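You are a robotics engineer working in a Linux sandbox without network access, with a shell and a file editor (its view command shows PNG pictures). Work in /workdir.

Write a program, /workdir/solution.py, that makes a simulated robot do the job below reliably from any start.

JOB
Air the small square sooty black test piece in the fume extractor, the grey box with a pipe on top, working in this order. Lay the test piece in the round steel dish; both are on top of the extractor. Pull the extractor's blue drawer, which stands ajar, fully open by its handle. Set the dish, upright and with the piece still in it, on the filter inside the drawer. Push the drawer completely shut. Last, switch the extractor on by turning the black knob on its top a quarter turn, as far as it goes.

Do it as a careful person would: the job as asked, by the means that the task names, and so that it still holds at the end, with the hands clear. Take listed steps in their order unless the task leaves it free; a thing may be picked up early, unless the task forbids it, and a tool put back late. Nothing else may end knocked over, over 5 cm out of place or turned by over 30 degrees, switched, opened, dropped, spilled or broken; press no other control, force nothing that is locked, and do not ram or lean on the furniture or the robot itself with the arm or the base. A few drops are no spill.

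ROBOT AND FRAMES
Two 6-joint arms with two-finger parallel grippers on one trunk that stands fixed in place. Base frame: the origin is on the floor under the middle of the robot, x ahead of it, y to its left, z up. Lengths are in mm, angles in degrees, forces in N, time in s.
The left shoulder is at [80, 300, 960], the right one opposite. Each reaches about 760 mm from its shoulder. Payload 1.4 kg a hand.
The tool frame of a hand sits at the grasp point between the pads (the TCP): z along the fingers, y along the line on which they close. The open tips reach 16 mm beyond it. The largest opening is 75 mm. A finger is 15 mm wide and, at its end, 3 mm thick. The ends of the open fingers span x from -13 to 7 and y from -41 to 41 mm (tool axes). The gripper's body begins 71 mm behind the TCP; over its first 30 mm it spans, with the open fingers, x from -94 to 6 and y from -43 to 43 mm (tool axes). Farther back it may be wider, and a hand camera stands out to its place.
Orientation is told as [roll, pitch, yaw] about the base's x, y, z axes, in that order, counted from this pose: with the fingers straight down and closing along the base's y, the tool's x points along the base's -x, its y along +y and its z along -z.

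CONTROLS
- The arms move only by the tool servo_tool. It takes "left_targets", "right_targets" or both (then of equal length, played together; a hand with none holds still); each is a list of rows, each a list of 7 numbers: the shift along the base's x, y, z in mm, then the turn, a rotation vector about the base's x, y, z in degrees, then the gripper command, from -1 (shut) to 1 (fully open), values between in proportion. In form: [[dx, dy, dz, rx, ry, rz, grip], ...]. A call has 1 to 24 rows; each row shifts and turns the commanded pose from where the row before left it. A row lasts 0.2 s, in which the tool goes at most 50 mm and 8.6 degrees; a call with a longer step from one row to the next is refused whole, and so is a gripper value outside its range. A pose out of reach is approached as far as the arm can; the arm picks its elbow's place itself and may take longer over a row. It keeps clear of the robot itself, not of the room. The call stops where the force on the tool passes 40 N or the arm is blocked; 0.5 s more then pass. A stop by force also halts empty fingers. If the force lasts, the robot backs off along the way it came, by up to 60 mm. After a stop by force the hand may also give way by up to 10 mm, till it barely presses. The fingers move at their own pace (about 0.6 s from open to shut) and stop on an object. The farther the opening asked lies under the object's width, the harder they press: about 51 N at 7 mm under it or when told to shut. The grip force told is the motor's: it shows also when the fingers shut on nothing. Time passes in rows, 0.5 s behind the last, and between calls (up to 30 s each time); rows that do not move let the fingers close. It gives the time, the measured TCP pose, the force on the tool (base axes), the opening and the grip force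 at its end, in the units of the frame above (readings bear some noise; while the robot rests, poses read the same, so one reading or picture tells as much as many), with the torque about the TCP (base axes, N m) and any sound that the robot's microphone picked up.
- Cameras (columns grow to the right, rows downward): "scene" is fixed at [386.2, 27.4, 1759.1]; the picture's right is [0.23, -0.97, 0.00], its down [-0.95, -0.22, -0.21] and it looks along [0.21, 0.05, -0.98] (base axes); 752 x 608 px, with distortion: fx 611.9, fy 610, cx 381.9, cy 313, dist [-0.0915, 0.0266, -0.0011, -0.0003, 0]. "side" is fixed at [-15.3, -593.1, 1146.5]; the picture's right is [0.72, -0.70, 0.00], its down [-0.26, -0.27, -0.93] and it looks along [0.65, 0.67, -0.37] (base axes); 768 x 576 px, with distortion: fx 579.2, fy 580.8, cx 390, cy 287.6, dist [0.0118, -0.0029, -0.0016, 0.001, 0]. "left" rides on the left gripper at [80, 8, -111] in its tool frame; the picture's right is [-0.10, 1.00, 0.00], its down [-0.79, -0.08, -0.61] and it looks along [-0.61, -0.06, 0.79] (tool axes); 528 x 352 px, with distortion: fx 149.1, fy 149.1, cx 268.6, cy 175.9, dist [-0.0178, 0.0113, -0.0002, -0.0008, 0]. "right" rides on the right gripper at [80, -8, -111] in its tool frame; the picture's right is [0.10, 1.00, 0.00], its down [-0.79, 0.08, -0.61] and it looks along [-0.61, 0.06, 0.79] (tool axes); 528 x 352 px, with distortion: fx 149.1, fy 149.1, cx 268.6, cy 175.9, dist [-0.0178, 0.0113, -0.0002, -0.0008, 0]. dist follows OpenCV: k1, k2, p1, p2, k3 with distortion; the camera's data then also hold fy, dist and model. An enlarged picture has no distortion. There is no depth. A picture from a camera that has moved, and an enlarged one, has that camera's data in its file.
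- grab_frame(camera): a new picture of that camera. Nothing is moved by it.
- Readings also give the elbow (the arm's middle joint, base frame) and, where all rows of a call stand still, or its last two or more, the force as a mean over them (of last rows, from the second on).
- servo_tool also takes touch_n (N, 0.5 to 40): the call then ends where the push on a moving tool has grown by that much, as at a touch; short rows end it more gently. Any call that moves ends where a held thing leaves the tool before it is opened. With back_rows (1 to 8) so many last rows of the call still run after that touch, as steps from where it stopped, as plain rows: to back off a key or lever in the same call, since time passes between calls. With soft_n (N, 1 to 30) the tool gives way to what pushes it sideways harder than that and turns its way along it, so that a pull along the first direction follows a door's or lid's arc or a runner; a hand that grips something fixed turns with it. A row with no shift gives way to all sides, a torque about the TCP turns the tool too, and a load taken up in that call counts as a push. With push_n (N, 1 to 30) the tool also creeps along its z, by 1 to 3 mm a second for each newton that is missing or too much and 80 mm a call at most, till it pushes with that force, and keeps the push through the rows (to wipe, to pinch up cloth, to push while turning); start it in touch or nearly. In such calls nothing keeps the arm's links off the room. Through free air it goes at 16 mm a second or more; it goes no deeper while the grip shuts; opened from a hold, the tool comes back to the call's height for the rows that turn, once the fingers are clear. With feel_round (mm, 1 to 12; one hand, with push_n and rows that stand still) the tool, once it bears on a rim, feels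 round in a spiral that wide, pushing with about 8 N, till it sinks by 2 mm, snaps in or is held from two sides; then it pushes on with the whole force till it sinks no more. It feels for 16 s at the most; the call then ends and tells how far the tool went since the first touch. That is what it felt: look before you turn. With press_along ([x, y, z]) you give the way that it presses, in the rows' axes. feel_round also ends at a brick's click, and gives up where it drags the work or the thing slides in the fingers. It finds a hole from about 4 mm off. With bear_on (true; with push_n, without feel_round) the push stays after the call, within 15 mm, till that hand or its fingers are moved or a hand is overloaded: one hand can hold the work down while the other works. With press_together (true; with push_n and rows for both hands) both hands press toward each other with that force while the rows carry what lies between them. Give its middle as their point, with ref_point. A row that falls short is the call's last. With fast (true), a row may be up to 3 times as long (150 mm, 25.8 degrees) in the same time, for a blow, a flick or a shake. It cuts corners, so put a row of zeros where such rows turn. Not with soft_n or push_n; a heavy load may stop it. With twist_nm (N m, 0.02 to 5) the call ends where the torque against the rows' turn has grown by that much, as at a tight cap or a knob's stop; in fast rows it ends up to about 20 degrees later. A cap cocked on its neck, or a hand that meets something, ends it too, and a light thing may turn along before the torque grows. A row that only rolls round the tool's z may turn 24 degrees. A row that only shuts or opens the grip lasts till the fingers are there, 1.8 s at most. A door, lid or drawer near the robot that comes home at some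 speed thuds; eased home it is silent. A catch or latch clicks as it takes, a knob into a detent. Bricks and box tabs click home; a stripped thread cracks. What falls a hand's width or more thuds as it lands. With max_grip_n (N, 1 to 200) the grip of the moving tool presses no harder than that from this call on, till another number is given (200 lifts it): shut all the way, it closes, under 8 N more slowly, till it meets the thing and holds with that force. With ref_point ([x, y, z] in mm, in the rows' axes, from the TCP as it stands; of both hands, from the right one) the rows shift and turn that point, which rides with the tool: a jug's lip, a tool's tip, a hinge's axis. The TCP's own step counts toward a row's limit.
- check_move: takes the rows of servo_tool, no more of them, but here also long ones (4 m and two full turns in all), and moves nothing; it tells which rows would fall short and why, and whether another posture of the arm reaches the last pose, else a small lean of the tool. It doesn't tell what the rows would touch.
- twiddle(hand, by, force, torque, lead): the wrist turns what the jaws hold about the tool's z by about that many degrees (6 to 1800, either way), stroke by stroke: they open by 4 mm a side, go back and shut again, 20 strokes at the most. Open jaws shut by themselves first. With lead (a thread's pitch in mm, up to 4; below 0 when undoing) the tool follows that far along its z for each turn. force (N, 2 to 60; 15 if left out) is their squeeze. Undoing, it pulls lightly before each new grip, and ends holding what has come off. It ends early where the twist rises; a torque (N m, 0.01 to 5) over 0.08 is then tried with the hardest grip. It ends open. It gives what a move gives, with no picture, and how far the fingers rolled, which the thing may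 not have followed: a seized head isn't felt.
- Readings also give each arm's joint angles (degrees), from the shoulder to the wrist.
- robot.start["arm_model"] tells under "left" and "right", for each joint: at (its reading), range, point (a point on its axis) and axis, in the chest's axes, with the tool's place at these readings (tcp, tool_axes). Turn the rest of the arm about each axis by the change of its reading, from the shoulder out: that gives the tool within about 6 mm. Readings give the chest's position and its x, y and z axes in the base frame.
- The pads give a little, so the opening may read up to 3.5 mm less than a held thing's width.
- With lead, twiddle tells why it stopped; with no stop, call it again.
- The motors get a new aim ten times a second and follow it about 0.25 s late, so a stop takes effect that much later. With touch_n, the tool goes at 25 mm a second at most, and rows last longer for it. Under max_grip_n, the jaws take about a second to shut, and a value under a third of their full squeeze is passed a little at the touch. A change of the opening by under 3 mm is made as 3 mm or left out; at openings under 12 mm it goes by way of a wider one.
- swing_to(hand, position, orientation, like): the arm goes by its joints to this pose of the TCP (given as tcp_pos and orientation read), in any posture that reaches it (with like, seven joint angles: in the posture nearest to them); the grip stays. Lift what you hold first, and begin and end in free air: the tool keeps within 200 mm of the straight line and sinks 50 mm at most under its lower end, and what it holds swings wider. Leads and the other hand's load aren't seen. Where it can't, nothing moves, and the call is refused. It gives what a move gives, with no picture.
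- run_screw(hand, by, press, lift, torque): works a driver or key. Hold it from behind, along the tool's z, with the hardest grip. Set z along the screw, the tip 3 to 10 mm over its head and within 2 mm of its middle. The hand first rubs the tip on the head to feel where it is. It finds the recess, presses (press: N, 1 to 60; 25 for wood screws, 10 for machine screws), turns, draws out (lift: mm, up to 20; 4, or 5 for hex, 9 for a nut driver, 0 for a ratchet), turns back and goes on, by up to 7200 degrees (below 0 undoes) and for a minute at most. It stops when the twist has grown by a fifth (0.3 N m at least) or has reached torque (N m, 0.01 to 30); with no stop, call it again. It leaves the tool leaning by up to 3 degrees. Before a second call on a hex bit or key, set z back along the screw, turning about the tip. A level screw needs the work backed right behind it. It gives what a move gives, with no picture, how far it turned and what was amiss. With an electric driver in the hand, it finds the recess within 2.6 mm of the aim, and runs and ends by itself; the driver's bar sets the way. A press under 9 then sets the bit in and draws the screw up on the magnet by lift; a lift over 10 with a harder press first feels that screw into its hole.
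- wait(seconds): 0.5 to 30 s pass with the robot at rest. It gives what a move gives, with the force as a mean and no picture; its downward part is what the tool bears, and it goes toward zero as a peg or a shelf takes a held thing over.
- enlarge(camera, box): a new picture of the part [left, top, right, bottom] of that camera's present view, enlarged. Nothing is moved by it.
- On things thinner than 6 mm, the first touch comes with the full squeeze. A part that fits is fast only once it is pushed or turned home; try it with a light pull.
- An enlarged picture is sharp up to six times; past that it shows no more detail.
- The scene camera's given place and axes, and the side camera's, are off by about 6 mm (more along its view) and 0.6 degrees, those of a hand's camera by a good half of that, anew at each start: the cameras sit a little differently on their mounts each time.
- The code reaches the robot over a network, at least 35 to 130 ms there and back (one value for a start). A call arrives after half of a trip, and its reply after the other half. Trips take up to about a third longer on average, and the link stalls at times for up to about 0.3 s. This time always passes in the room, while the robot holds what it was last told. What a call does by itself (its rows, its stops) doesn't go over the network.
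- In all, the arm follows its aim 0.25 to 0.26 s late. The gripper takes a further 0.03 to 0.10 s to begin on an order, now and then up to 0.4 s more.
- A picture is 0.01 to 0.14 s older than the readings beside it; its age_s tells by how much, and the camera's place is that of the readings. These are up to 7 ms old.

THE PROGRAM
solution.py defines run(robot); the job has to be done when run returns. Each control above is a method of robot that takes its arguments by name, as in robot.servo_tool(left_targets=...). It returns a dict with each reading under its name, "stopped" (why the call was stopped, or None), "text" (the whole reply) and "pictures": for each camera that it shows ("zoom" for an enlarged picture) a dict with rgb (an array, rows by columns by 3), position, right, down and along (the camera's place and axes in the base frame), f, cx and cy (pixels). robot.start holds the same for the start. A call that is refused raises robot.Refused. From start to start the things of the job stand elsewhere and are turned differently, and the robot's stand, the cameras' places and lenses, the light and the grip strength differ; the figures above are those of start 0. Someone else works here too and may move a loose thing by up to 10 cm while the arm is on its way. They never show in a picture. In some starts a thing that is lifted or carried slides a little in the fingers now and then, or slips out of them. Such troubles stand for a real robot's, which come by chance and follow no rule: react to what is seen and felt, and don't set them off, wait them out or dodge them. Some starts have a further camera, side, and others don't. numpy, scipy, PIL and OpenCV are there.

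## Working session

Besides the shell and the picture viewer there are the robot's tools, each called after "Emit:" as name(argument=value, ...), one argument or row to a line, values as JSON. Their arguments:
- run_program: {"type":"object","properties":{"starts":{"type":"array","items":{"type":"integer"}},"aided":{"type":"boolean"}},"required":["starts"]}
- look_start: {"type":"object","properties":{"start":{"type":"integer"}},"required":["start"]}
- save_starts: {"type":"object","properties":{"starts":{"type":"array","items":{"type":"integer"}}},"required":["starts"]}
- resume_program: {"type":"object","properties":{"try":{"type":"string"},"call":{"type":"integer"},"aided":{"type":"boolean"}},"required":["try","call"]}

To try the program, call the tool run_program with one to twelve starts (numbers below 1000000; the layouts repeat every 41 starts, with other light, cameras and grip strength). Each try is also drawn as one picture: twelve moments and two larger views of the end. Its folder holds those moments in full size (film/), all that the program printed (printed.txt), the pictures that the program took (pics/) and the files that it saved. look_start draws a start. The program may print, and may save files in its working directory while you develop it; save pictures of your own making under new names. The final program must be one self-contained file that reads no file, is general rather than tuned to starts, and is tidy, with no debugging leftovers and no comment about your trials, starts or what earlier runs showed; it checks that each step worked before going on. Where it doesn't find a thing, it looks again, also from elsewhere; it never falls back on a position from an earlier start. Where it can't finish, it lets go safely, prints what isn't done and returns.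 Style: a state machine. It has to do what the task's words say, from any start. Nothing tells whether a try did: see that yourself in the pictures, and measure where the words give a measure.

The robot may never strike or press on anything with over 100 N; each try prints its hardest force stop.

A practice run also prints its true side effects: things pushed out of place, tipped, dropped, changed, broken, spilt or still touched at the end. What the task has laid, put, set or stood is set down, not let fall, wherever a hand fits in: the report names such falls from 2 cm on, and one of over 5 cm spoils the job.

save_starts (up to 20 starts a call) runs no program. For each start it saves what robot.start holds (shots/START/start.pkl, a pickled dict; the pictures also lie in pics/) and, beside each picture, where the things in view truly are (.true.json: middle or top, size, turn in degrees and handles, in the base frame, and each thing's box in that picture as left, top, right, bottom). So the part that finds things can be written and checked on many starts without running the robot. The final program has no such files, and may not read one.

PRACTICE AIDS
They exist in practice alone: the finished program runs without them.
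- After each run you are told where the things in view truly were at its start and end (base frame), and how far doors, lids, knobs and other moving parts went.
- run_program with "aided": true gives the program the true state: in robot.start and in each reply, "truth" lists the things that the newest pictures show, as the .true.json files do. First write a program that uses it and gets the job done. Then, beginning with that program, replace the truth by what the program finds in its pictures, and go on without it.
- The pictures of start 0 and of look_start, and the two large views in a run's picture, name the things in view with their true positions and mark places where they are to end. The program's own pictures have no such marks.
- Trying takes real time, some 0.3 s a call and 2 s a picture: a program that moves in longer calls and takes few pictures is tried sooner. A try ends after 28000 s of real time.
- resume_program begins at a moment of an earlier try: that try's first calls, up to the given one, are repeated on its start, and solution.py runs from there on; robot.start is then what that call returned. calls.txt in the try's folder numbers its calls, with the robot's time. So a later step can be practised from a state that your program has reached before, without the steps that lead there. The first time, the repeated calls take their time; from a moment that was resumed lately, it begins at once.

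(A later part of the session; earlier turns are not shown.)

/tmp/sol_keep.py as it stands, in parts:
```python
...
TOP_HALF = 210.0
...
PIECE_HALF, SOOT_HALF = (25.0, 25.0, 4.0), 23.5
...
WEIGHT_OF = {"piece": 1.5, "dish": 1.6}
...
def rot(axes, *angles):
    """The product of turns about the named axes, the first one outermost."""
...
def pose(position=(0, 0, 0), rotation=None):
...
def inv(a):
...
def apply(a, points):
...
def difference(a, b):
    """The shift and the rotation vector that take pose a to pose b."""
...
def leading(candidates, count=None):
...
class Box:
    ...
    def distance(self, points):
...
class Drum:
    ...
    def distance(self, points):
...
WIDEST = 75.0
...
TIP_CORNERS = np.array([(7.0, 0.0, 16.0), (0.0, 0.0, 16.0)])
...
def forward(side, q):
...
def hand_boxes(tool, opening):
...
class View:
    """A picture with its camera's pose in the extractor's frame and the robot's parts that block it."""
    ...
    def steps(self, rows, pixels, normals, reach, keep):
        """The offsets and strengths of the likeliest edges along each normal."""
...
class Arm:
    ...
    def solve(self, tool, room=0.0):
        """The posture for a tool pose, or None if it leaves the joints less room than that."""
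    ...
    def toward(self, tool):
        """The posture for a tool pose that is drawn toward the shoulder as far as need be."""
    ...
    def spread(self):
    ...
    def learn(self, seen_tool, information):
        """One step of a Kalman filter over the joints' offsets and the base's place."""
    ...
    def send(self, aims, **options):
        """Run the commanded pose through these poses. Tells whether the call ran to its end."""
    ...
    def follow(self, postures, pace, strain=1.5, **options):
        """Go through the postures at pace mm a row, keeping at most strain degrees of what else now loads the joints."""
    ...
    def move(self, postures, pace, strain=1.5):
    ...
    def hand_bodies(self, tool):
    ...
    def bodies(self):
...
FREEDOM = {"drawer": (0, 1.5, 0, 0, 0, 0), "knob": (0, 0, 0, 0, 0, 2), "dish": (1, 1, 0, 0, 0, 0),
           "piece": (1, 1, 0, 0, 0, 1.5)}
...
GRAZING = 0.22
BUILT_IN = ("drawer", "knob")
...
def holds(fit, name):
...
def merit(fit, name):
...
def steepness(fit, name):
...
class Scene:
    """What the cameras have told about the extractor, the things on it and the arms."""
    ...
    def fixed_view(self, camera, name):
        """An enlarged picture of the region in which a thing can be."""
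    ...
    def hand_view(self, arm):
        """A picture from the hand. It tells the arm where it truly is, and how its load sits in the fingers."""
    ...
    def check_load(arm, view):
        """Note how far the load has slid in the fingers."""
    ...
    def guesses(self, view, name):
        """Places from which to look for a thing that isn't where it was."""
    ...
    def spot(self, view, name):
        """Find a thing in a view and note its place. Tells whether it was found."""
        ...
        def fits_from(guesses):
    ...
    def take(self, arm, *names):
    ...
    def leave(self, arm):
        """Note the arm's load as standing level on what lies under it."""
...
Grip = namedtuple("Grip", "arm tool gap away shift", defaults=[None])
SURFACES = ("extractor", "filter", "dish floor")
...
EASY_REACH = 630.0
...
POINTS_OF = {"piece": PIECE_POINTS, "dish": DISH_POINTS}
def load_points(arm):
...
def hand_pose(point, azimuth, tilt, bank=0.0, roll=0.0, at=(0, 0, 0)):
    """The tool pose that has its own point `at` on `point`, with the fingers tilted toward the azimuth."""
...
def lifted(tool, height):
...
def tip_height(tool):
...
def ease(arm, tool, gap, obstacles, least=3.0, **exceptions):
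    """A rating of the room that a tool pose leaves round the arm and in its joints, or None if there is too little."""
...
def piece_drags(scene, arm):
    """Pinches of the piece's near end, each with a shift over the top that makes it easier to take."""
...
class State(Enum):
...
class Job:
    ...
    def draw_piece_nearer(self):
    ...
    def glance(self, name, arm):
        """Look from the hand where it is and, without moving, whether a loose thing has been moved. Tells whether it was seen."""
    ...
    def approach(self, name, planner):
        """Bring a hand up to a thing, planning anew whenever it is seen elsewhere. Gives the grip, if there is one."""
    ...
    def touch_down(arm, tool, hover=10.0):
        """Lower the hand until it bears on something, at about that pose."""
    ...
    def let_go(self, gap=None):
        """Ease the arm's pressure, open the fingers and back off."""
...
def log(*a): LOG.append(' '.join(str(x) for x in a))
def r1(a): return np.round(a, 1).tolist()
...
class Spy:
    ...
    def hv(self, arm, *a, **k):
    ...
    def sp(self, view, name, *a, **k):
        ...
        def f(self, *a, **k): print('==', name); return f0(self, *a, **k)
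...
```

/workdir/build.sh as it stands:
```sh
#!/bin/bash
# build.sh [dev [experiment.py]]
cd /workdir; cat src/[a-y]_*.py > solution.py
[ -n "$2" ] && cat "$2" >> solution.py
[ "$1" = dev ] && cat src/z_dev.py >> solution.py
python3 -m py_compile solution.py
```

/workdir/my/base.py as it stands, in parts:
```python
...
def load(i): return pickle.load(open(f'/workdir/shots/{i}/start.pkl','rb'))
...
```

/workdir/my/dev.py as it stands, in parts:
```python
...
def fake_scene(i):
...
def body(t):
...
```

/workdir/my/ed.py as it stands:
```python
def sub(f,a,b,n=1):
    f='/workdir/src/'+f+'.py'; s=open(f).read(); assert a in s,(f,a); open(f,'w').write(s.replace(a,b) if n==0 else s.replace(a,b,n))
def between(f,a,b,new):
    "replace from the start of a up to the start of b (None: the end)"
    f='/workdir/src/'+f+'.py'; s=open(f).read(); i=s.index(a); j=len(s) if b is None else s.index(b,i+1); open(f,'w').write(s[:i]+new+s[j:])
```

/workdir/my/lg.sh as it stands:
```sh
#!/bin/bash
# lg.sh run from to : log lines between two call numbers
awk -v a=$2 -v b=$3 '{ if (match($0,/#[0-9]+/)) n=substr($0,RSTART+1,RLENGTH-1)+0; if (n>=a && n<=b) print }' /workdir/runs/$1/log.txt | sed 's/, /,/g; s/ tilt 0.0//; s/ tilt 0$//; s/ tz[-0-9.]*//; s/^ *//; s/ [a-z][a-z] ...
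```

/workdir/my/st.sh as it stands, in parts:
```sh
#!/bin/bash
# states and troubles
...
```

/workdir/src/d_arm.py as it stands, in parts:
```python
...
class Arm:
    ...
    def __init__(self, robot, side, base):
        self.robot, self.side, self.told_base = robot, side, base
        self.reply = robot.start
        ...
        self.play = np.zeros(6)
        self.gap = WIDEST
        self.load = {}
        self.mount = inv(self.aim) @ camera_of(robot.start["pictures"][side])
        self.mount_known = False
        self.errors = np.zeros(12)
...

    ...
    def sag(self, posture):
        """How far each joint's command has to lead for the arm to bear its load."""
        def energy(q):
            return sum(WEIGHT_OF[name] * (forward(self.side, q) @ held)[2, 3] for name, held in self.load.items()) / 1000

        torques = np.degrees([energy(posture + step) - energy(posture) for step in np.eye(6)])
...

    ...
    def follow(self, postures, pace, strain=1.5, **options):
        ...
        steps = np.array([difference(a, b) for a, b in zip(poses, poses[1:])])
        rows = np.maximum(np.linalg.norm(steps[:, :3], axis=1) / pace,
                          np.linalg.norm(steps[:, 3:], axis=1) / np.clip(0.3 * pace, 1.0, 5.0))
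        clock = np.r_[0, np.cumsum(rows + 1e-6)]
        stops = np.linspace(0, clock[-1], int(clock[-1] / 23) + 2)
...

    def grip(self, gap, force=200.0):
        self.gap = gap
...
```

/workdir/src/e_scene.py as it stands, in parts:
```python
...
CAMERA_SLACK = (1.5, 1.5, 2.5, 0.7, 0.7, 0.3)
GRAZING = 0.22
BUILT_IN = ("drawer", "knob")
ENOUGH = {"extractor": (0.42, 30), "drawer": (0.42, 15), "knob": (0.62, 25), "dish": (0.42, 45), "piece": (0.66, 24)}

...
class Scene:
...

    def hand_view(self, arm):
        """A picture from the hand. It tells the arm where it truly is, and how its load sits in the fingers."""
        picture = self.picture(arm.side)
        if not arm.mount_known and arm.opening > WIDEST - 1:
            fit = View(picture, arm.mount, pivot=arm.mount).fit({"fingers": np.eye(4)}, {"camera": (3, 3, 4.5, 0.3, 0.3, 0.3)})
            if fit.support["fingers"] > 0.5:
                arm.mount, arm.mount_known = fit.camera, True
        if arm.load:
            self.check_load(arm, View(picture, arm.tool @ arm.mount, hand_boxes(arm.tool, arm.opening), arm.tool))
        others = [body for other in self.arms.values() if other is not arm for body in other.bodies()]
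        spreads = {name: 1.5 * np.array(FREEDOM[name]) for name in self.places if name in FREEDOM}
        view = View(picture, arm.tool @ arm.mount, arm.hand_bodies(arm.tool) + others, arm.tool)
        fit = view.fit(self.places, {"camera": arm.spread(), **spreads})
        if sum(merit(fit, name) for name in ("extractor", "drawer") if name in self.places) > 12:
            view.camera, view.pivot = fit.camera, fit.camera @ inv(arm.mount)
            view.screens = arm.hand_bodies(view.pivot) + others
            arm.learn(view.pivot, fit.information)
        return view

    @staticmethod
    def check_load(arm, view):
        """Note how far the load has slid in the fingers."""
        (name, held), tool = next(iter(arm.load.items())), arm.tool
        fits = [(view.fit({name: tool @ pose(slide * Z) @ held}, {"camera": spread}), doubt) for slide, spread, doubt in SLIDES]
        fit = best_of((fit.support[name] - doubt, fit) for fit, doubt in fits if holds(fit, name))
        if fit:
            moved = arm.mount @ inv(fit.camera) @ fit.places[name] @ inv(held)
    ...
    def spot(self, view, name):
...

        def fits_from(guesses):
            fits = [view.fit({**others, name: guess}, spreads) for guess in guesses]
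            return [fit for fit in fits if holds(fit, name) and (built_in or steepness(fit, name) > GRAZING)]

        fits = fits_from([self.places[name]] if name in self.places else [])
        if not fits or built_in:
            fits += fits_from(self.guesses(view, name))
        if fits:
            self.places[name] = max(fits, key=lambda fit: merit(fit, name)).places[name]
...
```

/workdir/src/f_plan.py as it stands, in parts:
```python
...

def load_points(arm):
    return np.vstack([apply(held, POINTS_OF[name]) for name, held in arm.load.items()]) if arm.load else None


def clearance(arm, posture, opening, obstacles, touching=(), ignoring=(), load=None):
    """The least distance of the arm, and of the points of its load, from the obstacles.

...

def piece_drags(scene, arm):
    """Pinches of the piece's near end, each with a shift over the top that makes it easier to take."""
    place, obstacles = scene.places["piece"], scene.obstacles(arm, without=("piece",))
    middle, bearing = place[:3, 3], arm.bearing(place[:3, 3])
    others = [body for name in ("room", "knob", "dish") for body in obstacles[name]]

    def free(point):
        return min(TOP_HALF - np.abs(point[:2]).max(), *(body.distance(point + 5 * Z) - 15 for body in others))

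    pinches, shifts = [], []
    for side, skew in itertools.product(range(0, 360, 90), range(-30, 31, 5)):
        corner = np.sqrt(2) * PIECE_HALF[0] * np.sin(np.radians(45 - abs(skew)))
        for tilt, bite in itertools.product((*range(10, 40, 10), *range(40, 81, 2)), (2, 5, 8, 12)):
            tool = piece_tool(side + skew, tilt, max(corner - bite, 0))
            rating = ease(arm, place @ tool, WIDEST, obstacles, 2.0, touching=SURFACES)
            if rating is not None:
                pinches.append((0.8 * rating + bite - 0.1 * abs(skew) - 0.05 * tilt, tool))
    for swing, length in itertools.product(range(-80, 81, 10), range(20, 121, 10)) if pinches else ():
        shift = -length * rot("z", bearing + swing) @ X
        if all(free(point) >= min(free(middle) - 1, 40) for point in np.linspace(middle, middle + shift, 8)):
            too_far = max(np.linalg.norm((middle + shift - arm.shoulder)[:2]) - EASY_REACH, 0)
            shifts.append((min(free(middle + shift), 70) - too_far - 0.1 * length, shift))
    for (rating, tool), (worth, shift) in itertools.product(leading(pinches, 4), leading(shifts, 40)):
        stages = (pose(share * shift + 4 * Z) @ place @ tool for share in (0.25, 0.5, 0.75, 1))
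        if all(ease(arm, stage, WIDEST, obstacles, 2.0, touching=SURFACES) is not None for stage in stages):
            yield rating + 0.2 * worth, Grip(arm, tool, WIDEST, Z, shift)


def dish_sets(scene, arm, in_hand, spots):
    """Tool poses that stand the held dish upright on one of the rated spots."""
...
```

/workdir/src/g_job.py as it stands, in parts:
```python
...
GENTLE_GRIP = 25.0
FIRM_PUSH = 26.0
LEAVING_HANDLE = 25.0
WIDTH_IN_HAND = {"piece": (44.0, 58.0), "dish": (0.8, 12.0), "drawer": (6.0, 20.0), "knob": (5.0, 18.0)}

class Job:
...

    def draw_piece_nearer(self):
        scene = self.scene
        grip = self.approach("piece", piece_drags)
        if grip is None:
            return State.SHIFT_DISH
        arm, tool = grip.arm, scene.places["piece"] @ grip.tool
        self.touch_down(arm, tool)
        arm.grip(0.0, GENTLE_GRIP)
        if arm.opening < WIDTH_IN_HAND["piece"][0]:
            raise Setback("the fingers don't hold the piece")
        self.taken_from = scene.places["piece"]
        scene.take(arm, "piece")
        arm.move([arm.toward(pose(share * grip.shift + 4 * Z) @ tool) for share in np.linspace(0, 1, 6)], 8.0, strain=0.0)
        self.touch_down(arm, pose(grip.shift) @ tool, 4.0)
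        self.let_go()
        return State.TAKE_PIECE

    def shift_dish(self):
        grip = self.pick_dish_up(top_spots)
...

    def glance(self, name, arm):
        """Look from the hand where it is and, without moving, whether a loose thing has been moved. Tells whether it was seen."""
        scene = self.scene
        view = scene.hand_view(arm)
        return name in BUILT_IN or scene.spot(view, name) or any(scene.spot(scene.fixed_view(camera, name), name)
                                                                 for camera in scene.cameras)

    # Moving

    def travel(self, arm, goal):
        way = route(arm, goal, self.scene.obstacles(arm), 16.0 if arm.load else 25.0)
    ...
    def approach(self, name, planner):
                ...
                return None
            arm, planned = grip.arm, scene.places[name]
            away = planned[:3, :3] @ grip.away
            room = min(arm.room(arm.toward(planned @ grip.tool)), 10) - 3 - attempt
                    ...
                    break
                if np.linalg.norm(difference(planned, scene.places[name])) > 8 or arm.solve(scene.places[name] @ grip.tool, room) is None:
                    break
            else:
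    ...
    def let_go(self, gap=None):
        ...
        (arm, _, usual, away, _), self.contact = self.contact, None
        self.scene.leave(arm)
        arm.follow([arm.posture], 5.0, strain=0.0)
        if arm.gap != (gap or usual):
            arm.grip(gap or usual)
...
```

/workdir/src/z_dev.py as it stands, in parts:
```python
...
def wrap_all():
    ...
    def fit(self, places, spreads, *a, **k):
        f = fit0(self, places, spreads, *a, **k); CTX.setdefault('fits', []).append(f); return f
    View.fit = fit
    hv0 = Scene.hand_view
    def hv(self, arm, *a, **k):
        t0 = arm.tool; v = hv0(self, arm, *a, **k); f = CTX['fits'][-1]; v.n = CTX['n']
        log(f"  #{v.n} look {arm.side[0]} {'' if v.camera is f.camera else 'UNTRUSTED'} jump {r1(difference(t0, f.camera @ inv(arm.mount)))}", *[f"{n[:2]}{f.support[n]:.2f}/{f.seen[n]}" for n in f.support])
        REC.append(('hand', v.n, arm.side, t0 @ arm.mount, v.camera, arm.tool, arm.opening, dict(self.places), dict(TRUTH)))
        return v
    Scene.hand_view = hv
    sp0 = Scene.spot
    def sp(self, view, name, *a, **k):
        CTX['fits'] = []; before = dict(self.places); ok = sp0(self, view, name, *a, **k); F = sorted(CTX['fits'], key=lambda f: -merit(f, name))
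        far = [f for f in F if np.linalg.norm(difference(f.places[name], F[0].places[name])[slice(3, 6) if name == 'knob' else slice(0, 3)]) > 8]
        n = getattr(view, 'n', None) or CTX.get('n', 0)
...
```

```bash
cd /workdir/my && cp -r ../src ../my/src_016 && cat t8.py t11.py && python3 - <<'E'
from ed import *
sub('d_arm','''        rows = np.maximum(np.linalg.norm(steps[:, :3], axis=1) / pace,
                          np.linalg.norm(steps[:, 3:], axis=1) / np.clip(0.3 * pace, 1.0, 5.0))
''','''        rows = np.max([np.linalg.norm(steps[:, :3], axis=1) / pace,
                       np.linalg.norm(steps[:, 3:], axis=1) / np.clip(0.3 * pace, 1.0, 5.0),
                       np.abs(np.diff(path[:, :4], axis=0)).max(1) / np.clip(0.2 * pace, 1.0, 3.5)], axis=0)
''')
sub('d_arm','''    def grip(self, gap''','''    def settle(self):
        """Hold still until the arm has stopped swaying."""
        for _ in range(4):
            before = self.reading
            self.send([self.aim])
            if np.abs(self.reading - before).max() < 0.8:
                break

    def grip(self, gap''')
sub('d_arm','''        self.load = {}
        self.mount =''','''        self.load = {}
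        self.thrust = 0.0
        self.mount =''')
sub('d_arm','''to bear its load."""
        def energy(q):
            return sum(WEIGHT_OF[name] * (forward(self.side, q) @ held)[2, 3] for name, held in self.load.items()) / 1000
''','''to bear its load and keep up its thrust."""
        def energy(q):
            tool = forward(self.side, q)
            return (sum(WEIGHT_OF[name] * (tool @ held)[2, 3] for name, held in self.load.items()) - self.thrust * tool[2, 3]) / 1000
''')
between('e_scene','    def hand_view','    @staticmethod','''    def hand_view(self, arm):
        """A picture from the hand, or None if it can't be placed.

        It tells the arm where it truly is, and how its load sits in the fingers.
        """
        arm.settle()
        picture = self.picture(arm.side)
        if not arm.mount_known and arm.opening > WIDEST - 1:
            fit = View(picture, arm.mount, pivot=arm.mount).fit({"fingers": np.eye(4)}, {"camera": (3, 3, 4.5, 0.3, 0.3, 0.3)})
            if fit.support["fingers"] > 0.5:
                arm.mount, arm.mount_known = fit.camera, True
        if arm.load:
            self.check_load(arm, View(picture, arm.tool @ arm.mount, hand_boxes(arm.tool, arm.opening), arm.tool))
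        others = [body for other in self.arms.values() if other is not arm for body in other.bodies()]
        spreads = {name: 1.5 * np.array(FREEDOM[name]) for name in self.places if name in FREEDOM}
        view = View(picture, arm.tool @ arm.mount, arm.hand_bodies(arm.tool) + others, arm.tool)
        for widening in (1, 2):
            fit = view.fit(self.places, {"camera": widening * arm.spread(), **spreads})
            if sum(merit(fit, name) for name in ("extractor", "drawer") if name in self.places) > 12:
                view.camera, view.pivot = fit.camera, fit.camera @ inv(arm.mount)
                view.screens = arm.hand_bodies(view.pivot) + others
                arm.learn(view.pivot, fit.information)
                return view
        return None

''')
sub('e_scene','''        def fits_from(guesses):
            fits = [view.fit({**others, name: guess}, spreads) for guess in guesses]
            return [fit for fit in fits if holds(fit, name) and (built_in or steepness(fit, name) > GRAZING)]

        fits = fits_from([self.places[name]] if name in self.places else [])
        if not fits or built_in:
            fits += fits_from(self.guesses(view, name))
''','''        def fits_from(guesses, least_merit):
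            fits = [view.fit({**others, name: guess}, spreads) for guess in guesses]
            return [fit for fit in fits if holds(fit, name)
                    and (built_in or steepness(fit, name) > GRAZING and merit(fit, name) > least_merit)]

        if view is None:
            return False
        fits = fits_from([self.places[name]] if name in self.places else [], 0)
        if not fits or built_in:
            fits += fits_from(self.guesses(view, name), MERIT_ELSEWHERE)
''')
sub('e_scene','GRAZING = 0.22\n','GRAZING = 0.22\nMERIT_ELSEWHERE = 14.0\n')
sub('e_scene','BUILT_IN = ("drawer", "knob")\n','BUILT_IN, LOOSE = ("drawer", "knob"), ("dish", "piece")\n')
E
python3 - <<'E'
from dev import *
rs=[]
for i in range(41):
    sc=fake_scene(i); p=sc.places['piece'][:3,3]; d=sc.places['dish'][:3,3]
    rs.append((round(min(np.linalg.norm((a.shoulder-p)[:2]) for a in sc.arms.values())),i,round(min(np.linalg.norm((a.shoulder-d)[:2]) for a in sc.arms.values()))))
print(sorted(rs))
E
```

```text
# offline: sequence of drags / shifts till the piece can be taken
from dev import *
def rest(sc):
    for a in sc.arms.values():
        q=raised(a.home,100,90); s=1 if a.side=='left' else -1
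        a.reply=dict(a.reply); a.reply[a.side+'_joint angles']=[-s*q[0],q[1],0,q[2],q[3],90+s*q[4],s*q[5]]
def seq(sc):
    L=sc.arms['left']; P=sc.places; rad=lambda p:int(np.linalg.norm((p[:3,3]-L.shoulder)[:2])); xy=lambda p:p[:2,3].round().astype(int).tolist()
    o=f"P{rad(P['piece'])}{xy(P['piece'])} D{rad(P['dish'])}{xy(P['dish'])} "
    for k in range(5):
        r,g=best(c for a in sc.arms.values() for c in piece_grips(sc,a))
        if g: return o+f"GRIP {g.arm.side[0]} {r:.0f} t{tl(g.tool)}"
        if best(piece_grips(sc,L,False))[1] is None:
            r,g=best(c for a in sc.arms.values() for c in piece_drags(sc,a))
            if g: P['piece']=pose(g.shift)@P['piece']; o+=f"drag t{tl(g.tool)} {g.shift[:2].round()} ->{rad(P['piece'])} "; continue
        r,g=best(c for a in sc.arms.values() for c in dish_grips(sc,a,top_spots(sc,a)))
        if not g: return o+'STUCK'
        r,l=best(dish_sets(sc,g.arm,inv(g.tool),top_spots(sc,g.arm))); P['dish']=l@inv(g.tool); o+=f"shift{xy(P['dish'])}{rad(P['dish'])} "
    return o+'FAIL'
if __name__=='__main__':
  for i in range(int(sys.argv[1]),int(sys.argv[2])):
    sc=fake_scene(i); rest(sc); t=time.time(); o=seq(sc)
    if 'drag' in o or 'shift' in o or 'GRIP' not in o: print(i,o,f'{time.time()-t:.0f}s',flush=True)
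from t8 import *
def put(a,q,op=36):
    q=a.reading_at(q); s=1 if a.side=='left' else -1
    a.reply=dict(a.reply); a.reply[a.side+'_joint angles']=[-s*q[0],q[1],0,q[2],q[3],90+s*q[4],s*q[5]]; a.reply[a.side+'_opening']=op
def why(a,q,op,obs): 
    return {f'{n}{k}':round(clearance(a,q,op,{n:[b]})) for n in obs for k,b in enumerate(obs[n]) if clearance(a,q,op,{n:[b]})<40}
if __name__=='__main__':
  for i in map(int,sys.argv[1:]):
    sc=fake_scene(i); rest(sc); print(i,etop(i)[1])
    for side,a in sc.arms.items():
      sc.slide(60); rest(sc)
      for r,g in leading(handle_grips(sc,a,300),3):
        sc.slide(300); obs=sc.obstacles(a)
        print(side,round(r),'z',g.tool[:3,2].round(2).tolist(),'x',g.tool[:3,0].round(2).tolist(),g.tool[0,3].round())
        for b in (0,30,55):
            q=a.toward(backed(sc.places['drawer']@g.tool,b)); print('   ',b,q.round(),why(a,q,36,obs), forward(side,q)[:3,3].round())
        for h in (40,100,200):
            q2=raised(q,h); print('   up',h,q2.round(),why(a,q2,36,obs))
[(463, 24, 438), (526, 15, 512), (538, 22, 418), (550, 3, 582), (589, 34, 580), (591, 11, 683), (595, 7, 659), (610, 23, 665), (617, 38, 706), (618, 4, 615), (622, 8, 588), (622, 21, 490), (626, 13, 586), (639, 31, 558), (651, 16, 565), (652, 27, 644), (653, 9, 685), (659, 18, 552), (661, 33, 634), (662, 25, 569), (663, 39, 615), (666, 36, 633), (670, 14, 617), (675, 5, 628), (682, 20, 556), (683, 40, 624), (690, 19, 562), (691, 26, 543), (695, 17, 628), (701, 2, 614), (702, 0, 639), (708, 1, 612), (708, 12, 617), (708, 32, 672), (709, 29, 596), (713, 28, 670), (717, 35, 614), (719, 37, 625), (723, 6, 605), (727, 10, 671), (735, 30, 595)]
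```

```bash
cd /workdir/my && python3 - <<'E'
from ed import *
between('f_plan','def piece_drags','def dish_sets','''def piece_drags(scene, arm):
    """Poses with the shut fingertips on the piece, each with a shift over the top that makes it easier to take."""
    place, obstacles = scene.places["piece"], scene.obstacles(arm, without=("piece",))
    middle, bearing = place[:3, 3], arm.bearing(place[:3, 3])
    others = [body for name in ("room", "knob", "dish") for body in obstacles[name]]

    def free(point):
        return min(TOP_HALF - np.abs(point[:2]).max(), *(body.distance(point + 5 * Z) - 15 for body in others))

    touches, shifts = [], []
    for swing, roll, tilt, short in itertools.product((-30, -15, 0, 15, 30), range(-90, 91, 15), range(12, 69, 4), (0, 6, 12, 18)):
        tool = hand_pose(middle - short * rot("z", bearing) @ X, bearing + swing, tilt, roll=roll, at=TIP_CORNERS.mean(0))
        tool = lifted(tool, middle[2] + 2 * PIECE_HALF[2] + 2 - tip_height(tool))
        rating = ease(arm, tool, 0.0, obstacles, 6.0, touching=SURFACES)
        if rating is not None:
            touches.append((rating - 0.5 * short - 0.01 * abs(roll), tool))
    for swing, length in itertools.product(range(-80, 81, 10), range(20, 121, 10)) if touches else ():
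        shift = -length * rot("z", bearing + swing) @ X
        if all(free(point) >= min(free(middle) - 1, 40) for point in np.linspace(middle, middle + shift, 8)):
            too_far = max(np.linalg.norm((middle + shift - arm.shoulder)[:2]) - EASY_REACH, 0)
            shifts.append((min(free(middle + shift), 70) - too_far - 0.1 * length, shift))
    for (rating, tool), (worth, shift) in itertools.product(leading(touches, 8), leading(shifts, 40)):
        stages = (pose(share * shift) @ tool for share in (0.25, 0.5, 0.75, 1))
        if all(ease(arm, stage, 0.0, obstacles, 6.0, touching=SURFACES) is not None for stage in stages):
            yield rating + 0.2 * worth, Grip(arm, inv(place) @ tool, 0.0, Z, shift)


''')
between('g_job','    def draw_piece_nearer','    def shift_dish','''    def draw_piece_nearer(self):
        scene = self.scene
        grip = self.approach("piece", piece_drags)
        if grip is None:
            return State.SHIFT_DISH
        arm = grip.arm
        self.touch_down(arm, scene.places["piece"] @ grip.tool)
        tool, arm.thrust = arm.tool, DRAG_THRUST
        arm.move([arm.posture], 8.0, strain=0.0)
        arm.move([arm.toward(pose(share * grip.shift) @ tool) for share in np.linspace(0, 1, 6)[1:]], 8.0, strain=0.0)
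        scene.places["piece"] = pose(difference(tool, arm.tool)[:3] * (1, 1, 0)) @ scene.places["piece"]
        self.let_go()
        return State.TAKE_PIECE

''')
sub('g_job','''        self.scene.leave(arm)
        arm.follow([arm.posture], 5.0, strain=0.0)''','''        self.scene.leave(arm)
        arm.thrust = 0.0
        arm.follow([arm.posture], 5.0, strain=0.0)''')
sub('g_job','FIRM_PUSH = 26.0\n','FIRM_PUSH = 26.0\nDRAG_THRUST = 4.0\n')
between('f_plan','def load_points','def clearance','''def load_points(arm):
    """Points on the thing that the fingers hold, in the tool's frame."""
    return next((apply(held, POINTS_OF[name]) for name, held in arm.load.items()), None)


''')
between('g_job','    def glance','    # Moving','''    def glance(self, name, arm):
        """Look from the hand where it is and whether a loose thing has been moved. Tells whether the named one was seen."""
        scene = self.scene
        view = scene.hand_view(arm)
        if name in BUILT_IN:
            return True
        seen = [each for each in LOOSE if each in scene.places and scene.spot(view, each)]
        return name in seen or any(scene.spot(scene.fixed_view(camera, name), name) for camera in scene.cameras)

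''')
sub('g_job','''            arm, planned = grip.arm, scene.places[name]
''','''            arm, planned, before = grip.arm, scene.places[name], dict(scene.places)
''')
sub('g_job','''                if np.linalg.norm(difference(planned, scene.places[name])) > 8 or arm.solve(scene.places[name] @ grip.tool, room) is None:
''','''                moved = max(np.linalg.norm(difference(place, scene.places[each])) for each, place in before.items())
                if moved > 8 or arm.solve(scene.places[name] @ grip.tool, room) is None:
''')
between('z_dev','    def hv(self','    Scene.hand_view = hv','''    def hv(self, arm, *a, **k):
        v = hv0(self, arm, *a, **k); f = CTX['fits'][-1]; t0 = CTX['pivot']; n = CTX['n']
        if v: v.n = n
        log(f"  #{n} look {arm.side[0]} {'' if v else 'UNTRUSTED'} jump {r1(difference(t0, f.camera @ inv(arm.mount)))}", *[f"{n[:2]}{f.support[n]:.2f}/{f.seen[n]}" for n in f.support])
        REC.append(('hand', n, arm.side, t0 @ arm.mount, v.camera if v else t0 @ arm.mount, arm.tool, arm.opening, dict(self.places), dict(TRUTH)))
        return v
''')
sub('z_dev',"CTX.setdefault('fits', []).append(f); return f","CTX.setdefault('fits', []).append(f); CTX['pivot'] = self.pivot; return f")
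sub('z_dev',"""    def sp(self, view, name, *a, **k):
""","""    def sp(self, view, name, *a, **k):
        if view is None: return False
""")
E
sed -i 's/drag t{tl(g.tool)} /drag {r:.0f} t{tl(g.tool)} q{g.arm.solve(pose(-g.shift)@P["piece"]@g.tool).round()} /' t8.py; sed -i "s/P\[\"piece\"\]/P['piece']/" t8.py; export OMP_NUM_THREADS=1; (python3 t8.py 0 20 > /tmp/o1 2>&1 &  python3 t8.py 20 41 >/tmp/o2 2>&1; wait); cat /tmp/o1 /tmp/o2
```

```text
1 P707[-107, 141] D612[-114, -6] drag 26 t68 q[  5.  74.  46.  -3. -34. -16.] [-56. -23.] ->651 GRIP l 25 t48 9s
6 P722[-83, 87] D605[-122, -56] drag 23 t56 q[ 0. 75. 43.  6. -4. 72.] [-79. -15.] ->654 GRIP l 33 t52 8s
10 P727[-89, 101] D670[-35, -75] drag 32 t68 q[ -0.  73.  51. -10. -16. -22.] [-62. -79.] ->628 GRIP l 33 t48 8s
28 P713[-69, 104] D669[-7, -90] drag 34 t60 q[ -3.  72.  46.   6. -29. -64.] [-71. -56.] ->623 GRIP l 32 t44 8s
30 P734[-62, 130] D595[-125, -20] drag 22 t60 q[-1. 76. 47. -3. -4. 88.] [-99. -16.] ->649 GRIP l 33 t56 8s
35 P717[-5, 94] D614[-28, -66] drag 33 t56 q[-4. 73. 48.  3. -4. 72.] [-109.  -13.] ->624 GRIP l 36 t40 11s
37 P719[-37, 122] D624[-44, -67] drag 34 t60 q[-10.  71.  50.  -0. -13. -53.] [-74. -51.] ->629 GRIP l 36 t44 13s
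```

```bash
cd /workdir && ./build.sh dev
```

```text
(no output)
```

Emit:
run_program(
  starts=[37,71,2,5,8,12],
  aided=true,
)

```text
start 37: the program ran to its end; ended at 423 s after 183 calls; force stops 0; side effects: none; picture: runs/018_start37/film.png
truly, at the start (base frame, mm): sooty test piece middle [767.0, 169.0, 804.0], turned 142.0 degrees; steel parts dish middle [628.0, 40.0, 821.0], turned -72.0 degrees; filter drawer middle [547.0, -104.0, 607.0], slid to 60.0 (shut 0.0, open 300.0); used filter middle [622.0, -28.0, 584.0], turned -45.0 degrees; extractor switch middle [516.0, 50.0, 811.0], turned to 0.0 degrees (shut 0.0, open 90.0); fire extinguisher middle [154.0, -650.0, 809.0], turned -135.0 degrees
truly, at the end (base frame, mm): sooty test piece middle [758.0, 171.0, 804.0], turned 143.0 degrees; steel parts dish middle [628.0, 40.0, 821.0], turned -72.0 degrees; filter drawer middle [547.0, -104.0, 607.0], slid to 60.0 (shut 0.0, open 300.0); used filter middle [622.0, -28.0, 584.0], turned -45.0 degrees; extractor switch middle [516.0, 50.0, 811.0], turned to 0.0 degrees (shut 0.0, open 90.0); fire extinguisher middle [154.0, -650.0, 809.0], turned -135.0 degrees
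truly, parts that move: filter drawer slides from 0 (shut) to 300 (open) mm: 60 at the start, 60 to 60 on the way, 60 at the end; extractor switch turns from 0 (shut) to 90 (open) degrees: 0 at the start, 0 to 0 on the way, 0 at the end

start 71: the program ran to its end; ended at 477 s after 206 calls; force stops 0; side effects: none; picture: runs/018_start71/film.png
truly, at the start (base frame, mm): sooty test piece middle [791.0, 228.0, 804.0], turned -130.0 degrees; steel parts dish middle [640.0, 166.0, 821.0], turned 28.0 degrees; filter drawer middle [582.0, -68.0, 607.0], slid to 60.0 (shut 0.0, open 300.0); used filter middle [658.0, 7.0, 584.0], turned -45.0 degrees; extractor switch middle [552.0, 85.0, 811.0], turned to 0.0 degrees (shut 0.0, open 90.0); fire extinguisher middle [190.0, -615.0, 809.0], turned -135.0 degrees
truly, at the end (base frame, mm): sooty test piece middle [777.0, 227.0, 804.0], turned -129.0 degrees; steel parts dish middle [642.0, 3.0, 821.0], turned 28.0 degrees; filter drawer middle [582.0, -68.0, 607.0], slid to 60.0 (shut 0.0, open 300.0); used filter middle [658.0, 7.0, 584.0], turned -45.0 degrees; extractor switch middle [552.0, 85.0, 811.0], turned to 0.0 degrees (shut 0.0, open 90.0); fire extinguisher middle [190.0, -615.0, 809.0], turned -135.0 degrees
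truly, parts that move: filter drawer slides from 0 (shut) to 300 (open) mm: 60 at the start, 60 to 60 on the way, 60 at the end; extractor switch turns from 0 (shut) to 90 (open) degrees: 0 at the start, 0 to 0 on the way, 0 at the end

start 2: the program ran to its end; ended at 329 s after 162 calls; force stops 0; side effects: none; picture: runs/018_start2/film.png
truly, at the start (base frame, mm): sooty test piece middle [761.0, 320.0, 804.0], turned 97.0 degrees; steel parts dish middle [660.0, 168.0, 821.0], turned -68.0 degrees; filter drawer middle [582.0, -68.0, 607.0], slid to 60.0 (shut 0.0, open 300.0); used filter middle [658.0, 7.0, 584.0], turned -45.0 degrees; extractor switch middle [552.0, 85.0, 811.0], turned to 0.0 degrees (shut 0.0, open 90.0); fire extinguisher middle [190.0, -615.0, 809.0], turned -135.0 degrees
truly, at the end (base frame, mm): sooty test piece middle [706.0, 50.0, 623.0], turned 76.0 degrees; steel parts dish middle [705.0, 49.0, 626.0], turned -68.0 degrees; filter drawer middle [625.0, -26.0, 607.0], slid to -0.0 (shut 0.0, open 300.0); used filter middle [700.0, 49.0, 584.0], turned -45.0 degrees; extractor switch middle [552.0, 85.0, 811.0], turned to 90.0 degrees (shut 0.0, open 90.0); fire extinguisher middle [190.0, -615.0, 809.0], turned -135.0 degrees
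truly, parts that move: filter drawer slides from 0 (shut) to 300 (open) mm: 60 at the start, -0 to 300 on the way, -0 at the end; extractor switch turns from 0 (shut) to 90 (open) degrees: 0 at the start, 0 to 90 on the way, 90 at the end

start 5: the program ran to its end; ended at 342 s after 156 calls; force stops 0; side effects: none; picture: runs/018_start5/film.png
truly, at the start (base frame, mm): sooty test piece middle [725.0, 185.0, 804.0], turned -89.0 degrees; steel parts dish middle [642.0, 64.0, 821.0], turned 137.0 degrees; filter drawer middle [511.0, -68.0, 607.0], slid to 60.0 (shut 0.0, open 300.0); used filter middle [587.0, 7.0, 584.0], turned -45.0 degrees; extractor switch middle [481.0, 85.0, 811.0], turned to 0.0 degrees (shut 0.0, open 90.0); fire extinguisher middle [119.0, -615.0, 809.0], turned -135.0 degrees
truly, at the end (base frame, mm): sooty test piece middle [645.0, 36.0, 623.0], turned -119.0 degrees; steel parts dish middle [634.0, 43.0, 626.0], turned 131.0 degrees; filter drawer middle [554.0, -26.0, 607.0], slid to -0.0 (shut 0.0, open 300.0); used filter middle [629.0, 49.0, 584.0], turned -45.0 degrees; extractor switch middle [481.0, 85.0, 811.0], turned to 90.0 degrees (shut 0.0, open 90.0); fire extinguisher middle [119.0, -615.0, 809.0], turned -135.0 degrees
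truly, parts that move: filter drawer slides from 0 (shut) to 300 (open) mm: 60 at the start, -0 to 300 on the way, -0 at the end; extractor switch turns from 0 (shut) to 90 (open) degrees: 0 at the start, 0 to 90 on the way, 90 at the end

start 8: the program ran to its end; ended at 296 s after 137 calls; force stops 0; side effects: none; picture: runs/018_start8/film.png
truly, at the start (base frame, mm): sooty test piece middle [679.0, 243.0, 804.0], turned 74.0 degrees; steel parts dish middle [591.0, 47.0, 821.0], turned 97.0 degrees; filter drawer middle [547.0, -104.0, 607.0], slid to 60.0 (shut 0.0, open 300.0); used filter middle [622.0, -28.0, 584.0], turned -45.0 degrees; extractor switch middle [516.0, 50.0, 811.0], turned to 0.0 degrees (shut 0.0, open 90.0); fire extinguisher middle [154.0, -650.0, 809.0], turned -135.0 degrees
truly, at the end (base frame, mm): sooty test piece middle [667.0, 14.0, 623.0], turned 52.0 degrees; steel parts dish middle [667.0, 16.0, 626.0], turned 86.0 degrees; filter drawer middle [589.0, -61.0, 607.0], slid to -0.0 (shut 0.0, open 300.0); used filter middle [665.0, 14.0, 584.0], turned -45.0 degrees; extractor switch middle [517.0, 49.0, 811.0], turned to 90.0 degrees (shut 0.0, open 90.0); fire extinguisher middle [154.0, -650.0, 809.0], turned -135.0 degrees
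truly, parts that move: filter drawer slides from 0 (shut) to 300 (open) mm: 60 at the start, -0 to 300 on the way, -0 at the end; extractor switch turns from 0 (shut) to 90 (open) degrees: 0 at the start, 0 to 90 on the way, 90 at the end

start 12: the program ran to its end; ended at 289 s after 145 calls; force stops 0; side effects: none; picture: runs/018_start12/film.png
truly, at the start (base frame, mm): sooty test piece middle [767.0, 263.0, 804.0], turned -176.0 degrees; steel parts dish middle [638.0, 83.0, 821.0], turned -110.0 degrees; filter drawer middle [547.0, -33.0, 607.0], slid to 60.0 (shut 0.0, open 300.0); used filter middle [622.0, 42.0, 584.0], turned -45.0 degrees; extractor switch middle [516.0, 121.0, 811.0], turned to 0.0 degrees (shut 0.0, open 90.0); fire extinguisher middle [154.0, -580.0, 809.0], turned -135.0 degrees
truly, at the end (base frame, mm): sooty test piece middle [677.0, 75.0, 623.0], turned 157.0 degrees; steel parts dish middle [671.0, 78.0, 626.0], turned -112.0 degrees; filter drawer middle [589.0, 9.0, 607.0], slid to -0.0 (shut 0.0, open 300.0); extractor switch middle [517.0, 120.0, 811.0], turned to 90.0 degrees (shut 0.0, open 90.0); fire extinguisher middle [154.0, -580.0, 809.0], turned -135.0 degrees
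truly, parts that move: filter drawer slides from 0 (shut) to 300 (open) mm: 60 at the start, -0 to 300 on the way, -0 at the end; extractor switch turns from 0 (shut) to 90 (open) degrees: 0 at the start, 0 to 90 on the way, 90 at the end
```

```bash
cd /workdir/my && ./st.sh 018_start2 018_start5 018_start8 018_start12; ./lg.sh 018_start37 7 48 200; ./lg.sh 018_start71 7 30 200
```

```text
--- 018_start2
survey take_piece#9 lay_piece#43 open_drawer#59 take_dish#80 set_dish#98 shut_drawer#115 turn_knob#140 
  #162 [393s] The job is done.
  #162 real 393s
--- 018_start5
survey take_piece#9 lay_piece#33 open_drawer#47 take_dish#68 set_dish#85 shut_drawer#112 turn_knob#136 
  #156 [385s] The job is done.
  #156 real 385s
--- 018_start8
survey take_piece#9 lay_piece#25 open_drawer#37 take_dish#59 set_dish#75 shut_drawer#93 turn_knob#115 
  #137 [351s] The job is done.
  #137 real 351s
--- 018_start12
survey take_piece#9 lay_piece#32 open_drawer#47 take_dish#69 set_dish#84 shut_drawer#102 turn_knob#124 
  #145 [336s] The job is done.
  #145 real 336s
#7 look r  jump [3.5,5.9,4.1,1.5,-0.3,-1.4] ex0.85/120
#8 r n8 d[-93,-1,102] at [-36.9,-536.1,186.6] q[0,4,100,77,0,0] F[-1,0,-1] o74.9 
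#9 spot drawer fixed True 0.57/164 0.27/168 [0.0,-62.1,0.0] yaw 0 true 60.0
[63s] == take_piece
#10 spot dish fixed True 0.78/120 0.16/74 [-43.3,-68.1,0.0] yaw 0 true [-44.4,-67.2,0.0] yaw -27
#11 spot piece fixed True 0.93/40 0.76/24 [-36.6,122.2,0.0] yaw 7 true [-37.4,122.3,0.0] yaw 7
[73s] == draw_piece_nearer
#12 l n6 d[0,0,0] at [-452.2,-112.7,186.8] q[0,4,99,77,0,0] F[2,0,0] o0.0 
#13 l n14 d[255,5,-80] at [-279.2,65.9,109.8] q[-5,33,83,34,10,-29] F[1,0,0] o0.0 
#14 l n14 d[198,-130,-13] at [-47.3,116.2,99.7] q[-10,66,43,12,-14,-54] F[4,-2,2] o0.0 
#15 l n1 d[0,0,0] at [-47.6,116.0,98.2] q[-10,66,43,12,-14,-54] F[-3,1,1] o0.0 
#16 look l  jump [-4.4,4.1,3.2,0.5,-0.1,0.7] ex0.79/83 di0.37/88 pi0.87/45
#16 spot dish hand False 0.37/88 0.25/60 [-43.3,-68.1,0.0] yaw 0 true [-44.4,-67.2,0.0] yaw -27
#16 spot piece hand True 0.87/45 [-37.0,121.0,0.0] yaw 7 true [-37.4,122.3,0.0] yaw 7
#17 l n3 d[-4,-6,-49] at [-49.1,114.6,57.7] q[-10,68,47,6,-15,-54] F[-6,0,2] o0.0 
#18 l n1 d[0,0,0] at [-49.1,114.6,57.7] q[-10,68,47,6,-15,-54] F[-2,2,2] o0.0 
#19 look l  jump [-5.0,0.0,1.2,-0.4,0.2,0.1] ex0.77/66 di0.40/48 pi0.87/45
#19 spot dish hand True 0.42/46 [-48.0,-66.2,0.0] yaw 0 true [-44.4,-67.2,0.0] yaw -27
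#19 spot piece hand True 0.87/45 [-37.4,119.8,0.0] yaw 7 true [-37.4,122.3,0.0] yaw 7
#20 l n3 d[0,-3,-13] at [-48.8,113.3,44.1] q[-10,70,48,3,-15,-54] F[0,0,3] o0.0 
#21 l n3 d[0,1,-13] at [-48.9,112.4,31.0] q[-10,71,48,1,-15,-54] F[0,2,2] o0.0 
#22 l n4 d[1,2,-9] at [-48.8,114.0,21.8] q[-10,72,48,0,-15,-54] F[-6,1,4] o0.0 
#23 l n3 d[0,0,-5] at [-48.0,114.6,23.2] q[-10,72,48,0,-15,-54] F[-7,2,2] o0.0 
#24 l n8 d[-24,5,-46] at [-46.9,115.4,20.6] q[-10,73,49,-2,-15,-54] F[-3,0,5] o0.0 
#25 l n16 d[-30,6,22] at [-78.2,93.9,14.4] q[-10,63,69,-10,-14,-54] F[6,-1,1] o0.0 
#26 l n16 d[-55,11,3] at [-125.0,63.5,14.9] q[-10,52,92,-23,-15,-54] F[9,-2,-1] o0.0 
[111s] == let_go
#27 l n10 d[22,-3,35] at [-124.7,62.1,16.3] q[-10,52,92,-23,-15,-54] F[0,0,-2] o0.0 
#28 l n8 d[3,0,63] at [-124.7,63.4,70.5] q[-10,45,90,-14,-15,-54] F[0,0,-3] o0.0 
[115s] == take_piece
#29 spot dish fixed True 0.77/114 [-43.3,-68.1,0.0] yaw 0 true [-44.4,-67.2,0.0] yaw -27
#30 spot piece fixed True 0.93/40 0.79/23 [-36.7,122.0,0.0] yaw 7 true [-37.4,122.3,0.0] yaw 7
[120s] == draw_piece_nearer
#31 l n15 d[86,-19,7] at [-49.2,114.3,98.5] q[-10,66,42,12,-14,-54] F[-10,2,-1] o0.0 
#32 l n1 d[0,0,0] at [-49.2,114.3,98.5] q[-10,66,42,12,-14,-54] F[-9,2,1] o0.0 
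#33 look l  jump [1.5,-1.0,-1.5,0.4,-0.2,-0.2] ex0.79/83 di0.39/88 pi0.90/45
#33 spot dish hand False 0.39/88 0.21/60 [-43.3,-68.1,0.0] yaw 0 true [-44.4,-67.2,0.0] yaw -27
#33 spot piece hand True 0.90/45 [-37.3,120.9,0.0] yaw 7 true [-37.4,122.3,0.0] yaw 7
#34 l n4 d[-2,3,-47] at [-48.7,113.3,55.5] q[-10,69,46,7,-14,-54] F[-4,1,3] o0.0 
#35 l n1 d[0,0,0] at [-48.9,113.1,55.1] q[-10,69,46,7,-14,-54] F[-1,0,2] o0.0 
#36 look l  jump [-2.7,-0.5,1.1,-0.3,0.0,0.0] ex0.77/65 di0.40/46 pi0.87/45
#36 spot dish hand True 0.44/45 [-47.5,-67.1,0.0] yaw 0 true [-44.4,-67.2,0.0] yaw -27
#36 spot piece hand True 0.87/45 [-37.4,119.9,0.0] yaw 7 true [-37.4,122.3,0.0] yaw 7
#37 l n3 d[0,-1,-13] at [-49.9,113.5,40.7] q[-10,70,48,3,-14,-54] F[4,0,2] o0.0 
#38 l n3 d[3,-3,19] at [-48.9,113.0,41.1] q[-10,70,48,2,-14,-54] F[5,-1,-2] o0.0 
#39 l n3 d[3,0,10] at [-49.0,114.3,44.6] q[-10,70,48,3,-14,-54] F[5,0,-2] o0.0 
#40 l n6 d[-5,-1,-37] at [-47.8,113.0,34.5] q[-10,71,49,0,-14,-54] F[0,0,2] o0.0 
#41 l n4 d[1,2,-10] at [-47.8,113.1,23.4] q[-10,72,48,0,-14,-54] F[-5,0,2] o0.0 
#42 l n3 d[1,0,-3] at [-45.5,114.6,22.6] q[-10,73,48,-1,-14,-54] F[0,-1,2] o0.0 
#43 l n8 d[-23,4,-45] at [-45.5,114.5,19.4] q[-10,73,48,-1,-14,-54] F[-12,2,7] o0.0 
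#44 l n16 d[-30,20,17] at [-83.0,103.9,13.8] q[-9,64,69,-12,-16,-55] F[8,-2,0] o0.0 
#45 l n16 d[-54,30,4] at [-140.1,83.6,14.5] q[-6,52,92,-23,-19,-57] F[5,-2,-1] o0.0 
[153s] == let_go
#46 l n9 d[21,-6,33] at [-140.5,82.9,15.2] q[-6,52,92,-23,-19,-56] F[4,-1,-2] o0.0 
#47 l n8 d[4,-4,64] at [-139.6,83.2,70.3] q[-7,45,91,-15,-18,-57] F[0,0,-3] o0.0 
[156s] == take_piece
#48 spot dish fixed True 0.77/120 [-43.3,-68.1,0.0] yaw 0 true [-44.4,-67.2,0.0] yaw -27
#7 look r  jump [-2.8,4.3,0.7,2.7,-0.9,-1.5] ex0.66/134
#8 r n8 d[-93,1,102] at [-32.1,-585.7,185.2] q[0,4,100,77,0,0] F[0,0,0] o75.0 
#9 spot drawer fixed True 0.85/166 0.29/136 [0.0,-59.5,0.0] yaw 0 true 60.0
[67s] == take_piece
#10 spot dish fixed True 0.77/120 0.19/73 [-124.7,-20.0,0.0] yaw 0 true [-125.1,-20.5,0.0] yaw -17
#11 spot piece fixed True 0.74/40 0.50/40 [-60.4,129.9,0.0] yaw 4 true [-62.1,130.1,0.0] yaw 5
[73s] == draw_piece_nearer
#12 l n6 d[0,0,0] at [-459.7,-165.1,188.1] q[0,4,99,78,0,0] F[1,0,-1] o0.0 
#13 l n15 d[258,-109,-96] at [-205.3,-60.6,99.4] q[-1,39,80,34,-24,52] F[0,-1,0] o0.0 
#14 l n15 d[223,36,-14] at [-74.2,122.9,90.1] q[-1,74,35,14,-4,88] F[-5,0,1] o0.0 
#15 l n1 d[0,0,0] at [-73.4,121.9,90.1] q[-1,74,35,14,-4,88] F[-8,0,0] o0.0 
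#16 look l  jump [-0.3,-3.2,4.5,0.5,-0.8,0.3] ex0.75/57 di0.19/32 pi0.43/45
#16 spot dish hand True 0.71/51 0.18/30 [-90.0,18.0,0.0] yaw 0 true [-89.0,17.0,0.0] yaw -17
#16 spot piece hand False 0.80/21 0.35/26 [-60.4,129.9,0.0] yaw 4 true [-62.1,130.1,0.0] yaw 5
#17 spot piece fixed False 0.50/40 0.77/17 [-60.4,129.9,0.0] yaw 4 true [-62.1,130.1,0.0] yaw 5
#18 spot piece fixed False 0.52/44 0.00/0 [-60.4,129.9,0.0] yaw 4 true [-62.1,130.1,0.0] yaw 5
#19 spot piece fixed False 0.51/40 0.75/17 [-60.4,129.9,0.0] yaw 4 true [-62.1,130.1,0.0] yaw 5
#20 spot piece fixed False 0.52/44 0.00/0 [-60.4,129.9,0.0] yaw 4 true [-62.1,130.1,0.0] yaw 5
#21 l n15 d[-227,-31,19] at [-205.8,-60.3,100.1] q[-1,39,80,35,-24,53] F[6,0,-1] o0.0 
#22 l n15 d[-255,106,90] at [-459.1,-165.4,190.8] q[0,4,98,78,0,0] F[4,0,2] o0.0 
#23 spot piece fixed True 0.66/33 [-60.4,129.9,0.0] yaw 5 true [-62.1,130.1,0.0] yaw 5
[119s] == shift_dish
#24 l n6 d[0,0,0] at [-459.4,-165.2,191.2] q[0,4,98,78,0,0] F[3,-1,1] o28.1 
#25 l n20 d[304,-156,-90] at [-139.2,-59.9,111.5] q[-14,52,49,54,-20,-61] F[-8,1,-1] o28.1 
#26 l n1 d[0,0,0] at [-139.2,-59.9,111.5] q[-14,52,49,54,-20,-61] F[-7,2,-1] o28.1 
#27 look l  jump [-0.0,0.5,-1.2,0.3,0.2,0.3] ex0.73/149 dr0.75/17 di0.54/104 pi0.90/10
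#27 spot dish hand True 0.54/104 [-89.3,17.0,0.0] yaw 0 true [-89.0,17.0,0.0] yaw -17
#27 spot piece hand False 0.93/11 0.00/0 [-60.4,129.9,0.0] yaw 5 true [-62.1,130.1,0.0] yaw 5
#28 l n3 d[9,4,-43] at [-133.5,-54.3,70.7] q[-13,55,53,47,-20,-62] F[-6,0,1] o28.1 
#29 l n1 d[0,0,0] at [-133.6,-54.1,70.7] q[-13,55,53,47,-20,-62] F[-1,1,1] o28.1 
#30 look l  jump [1.3,-2.7,-0.5,-0.1,0.0,-0.2] ex0.71/140 dr0.48/17 di0.44/100 pi0.91/13
#30 spot dish hand True 0.44/100 [-89.6,16.5,0.0] yaw 0 true [-89.0,17.0,0.0] yaw -17
#30 spot piece hand False 0.93/11 0.00/0 [-60.4,129.9,0.0] yaw 5 true [-62.1,130.1,0.0] yaw 5
```

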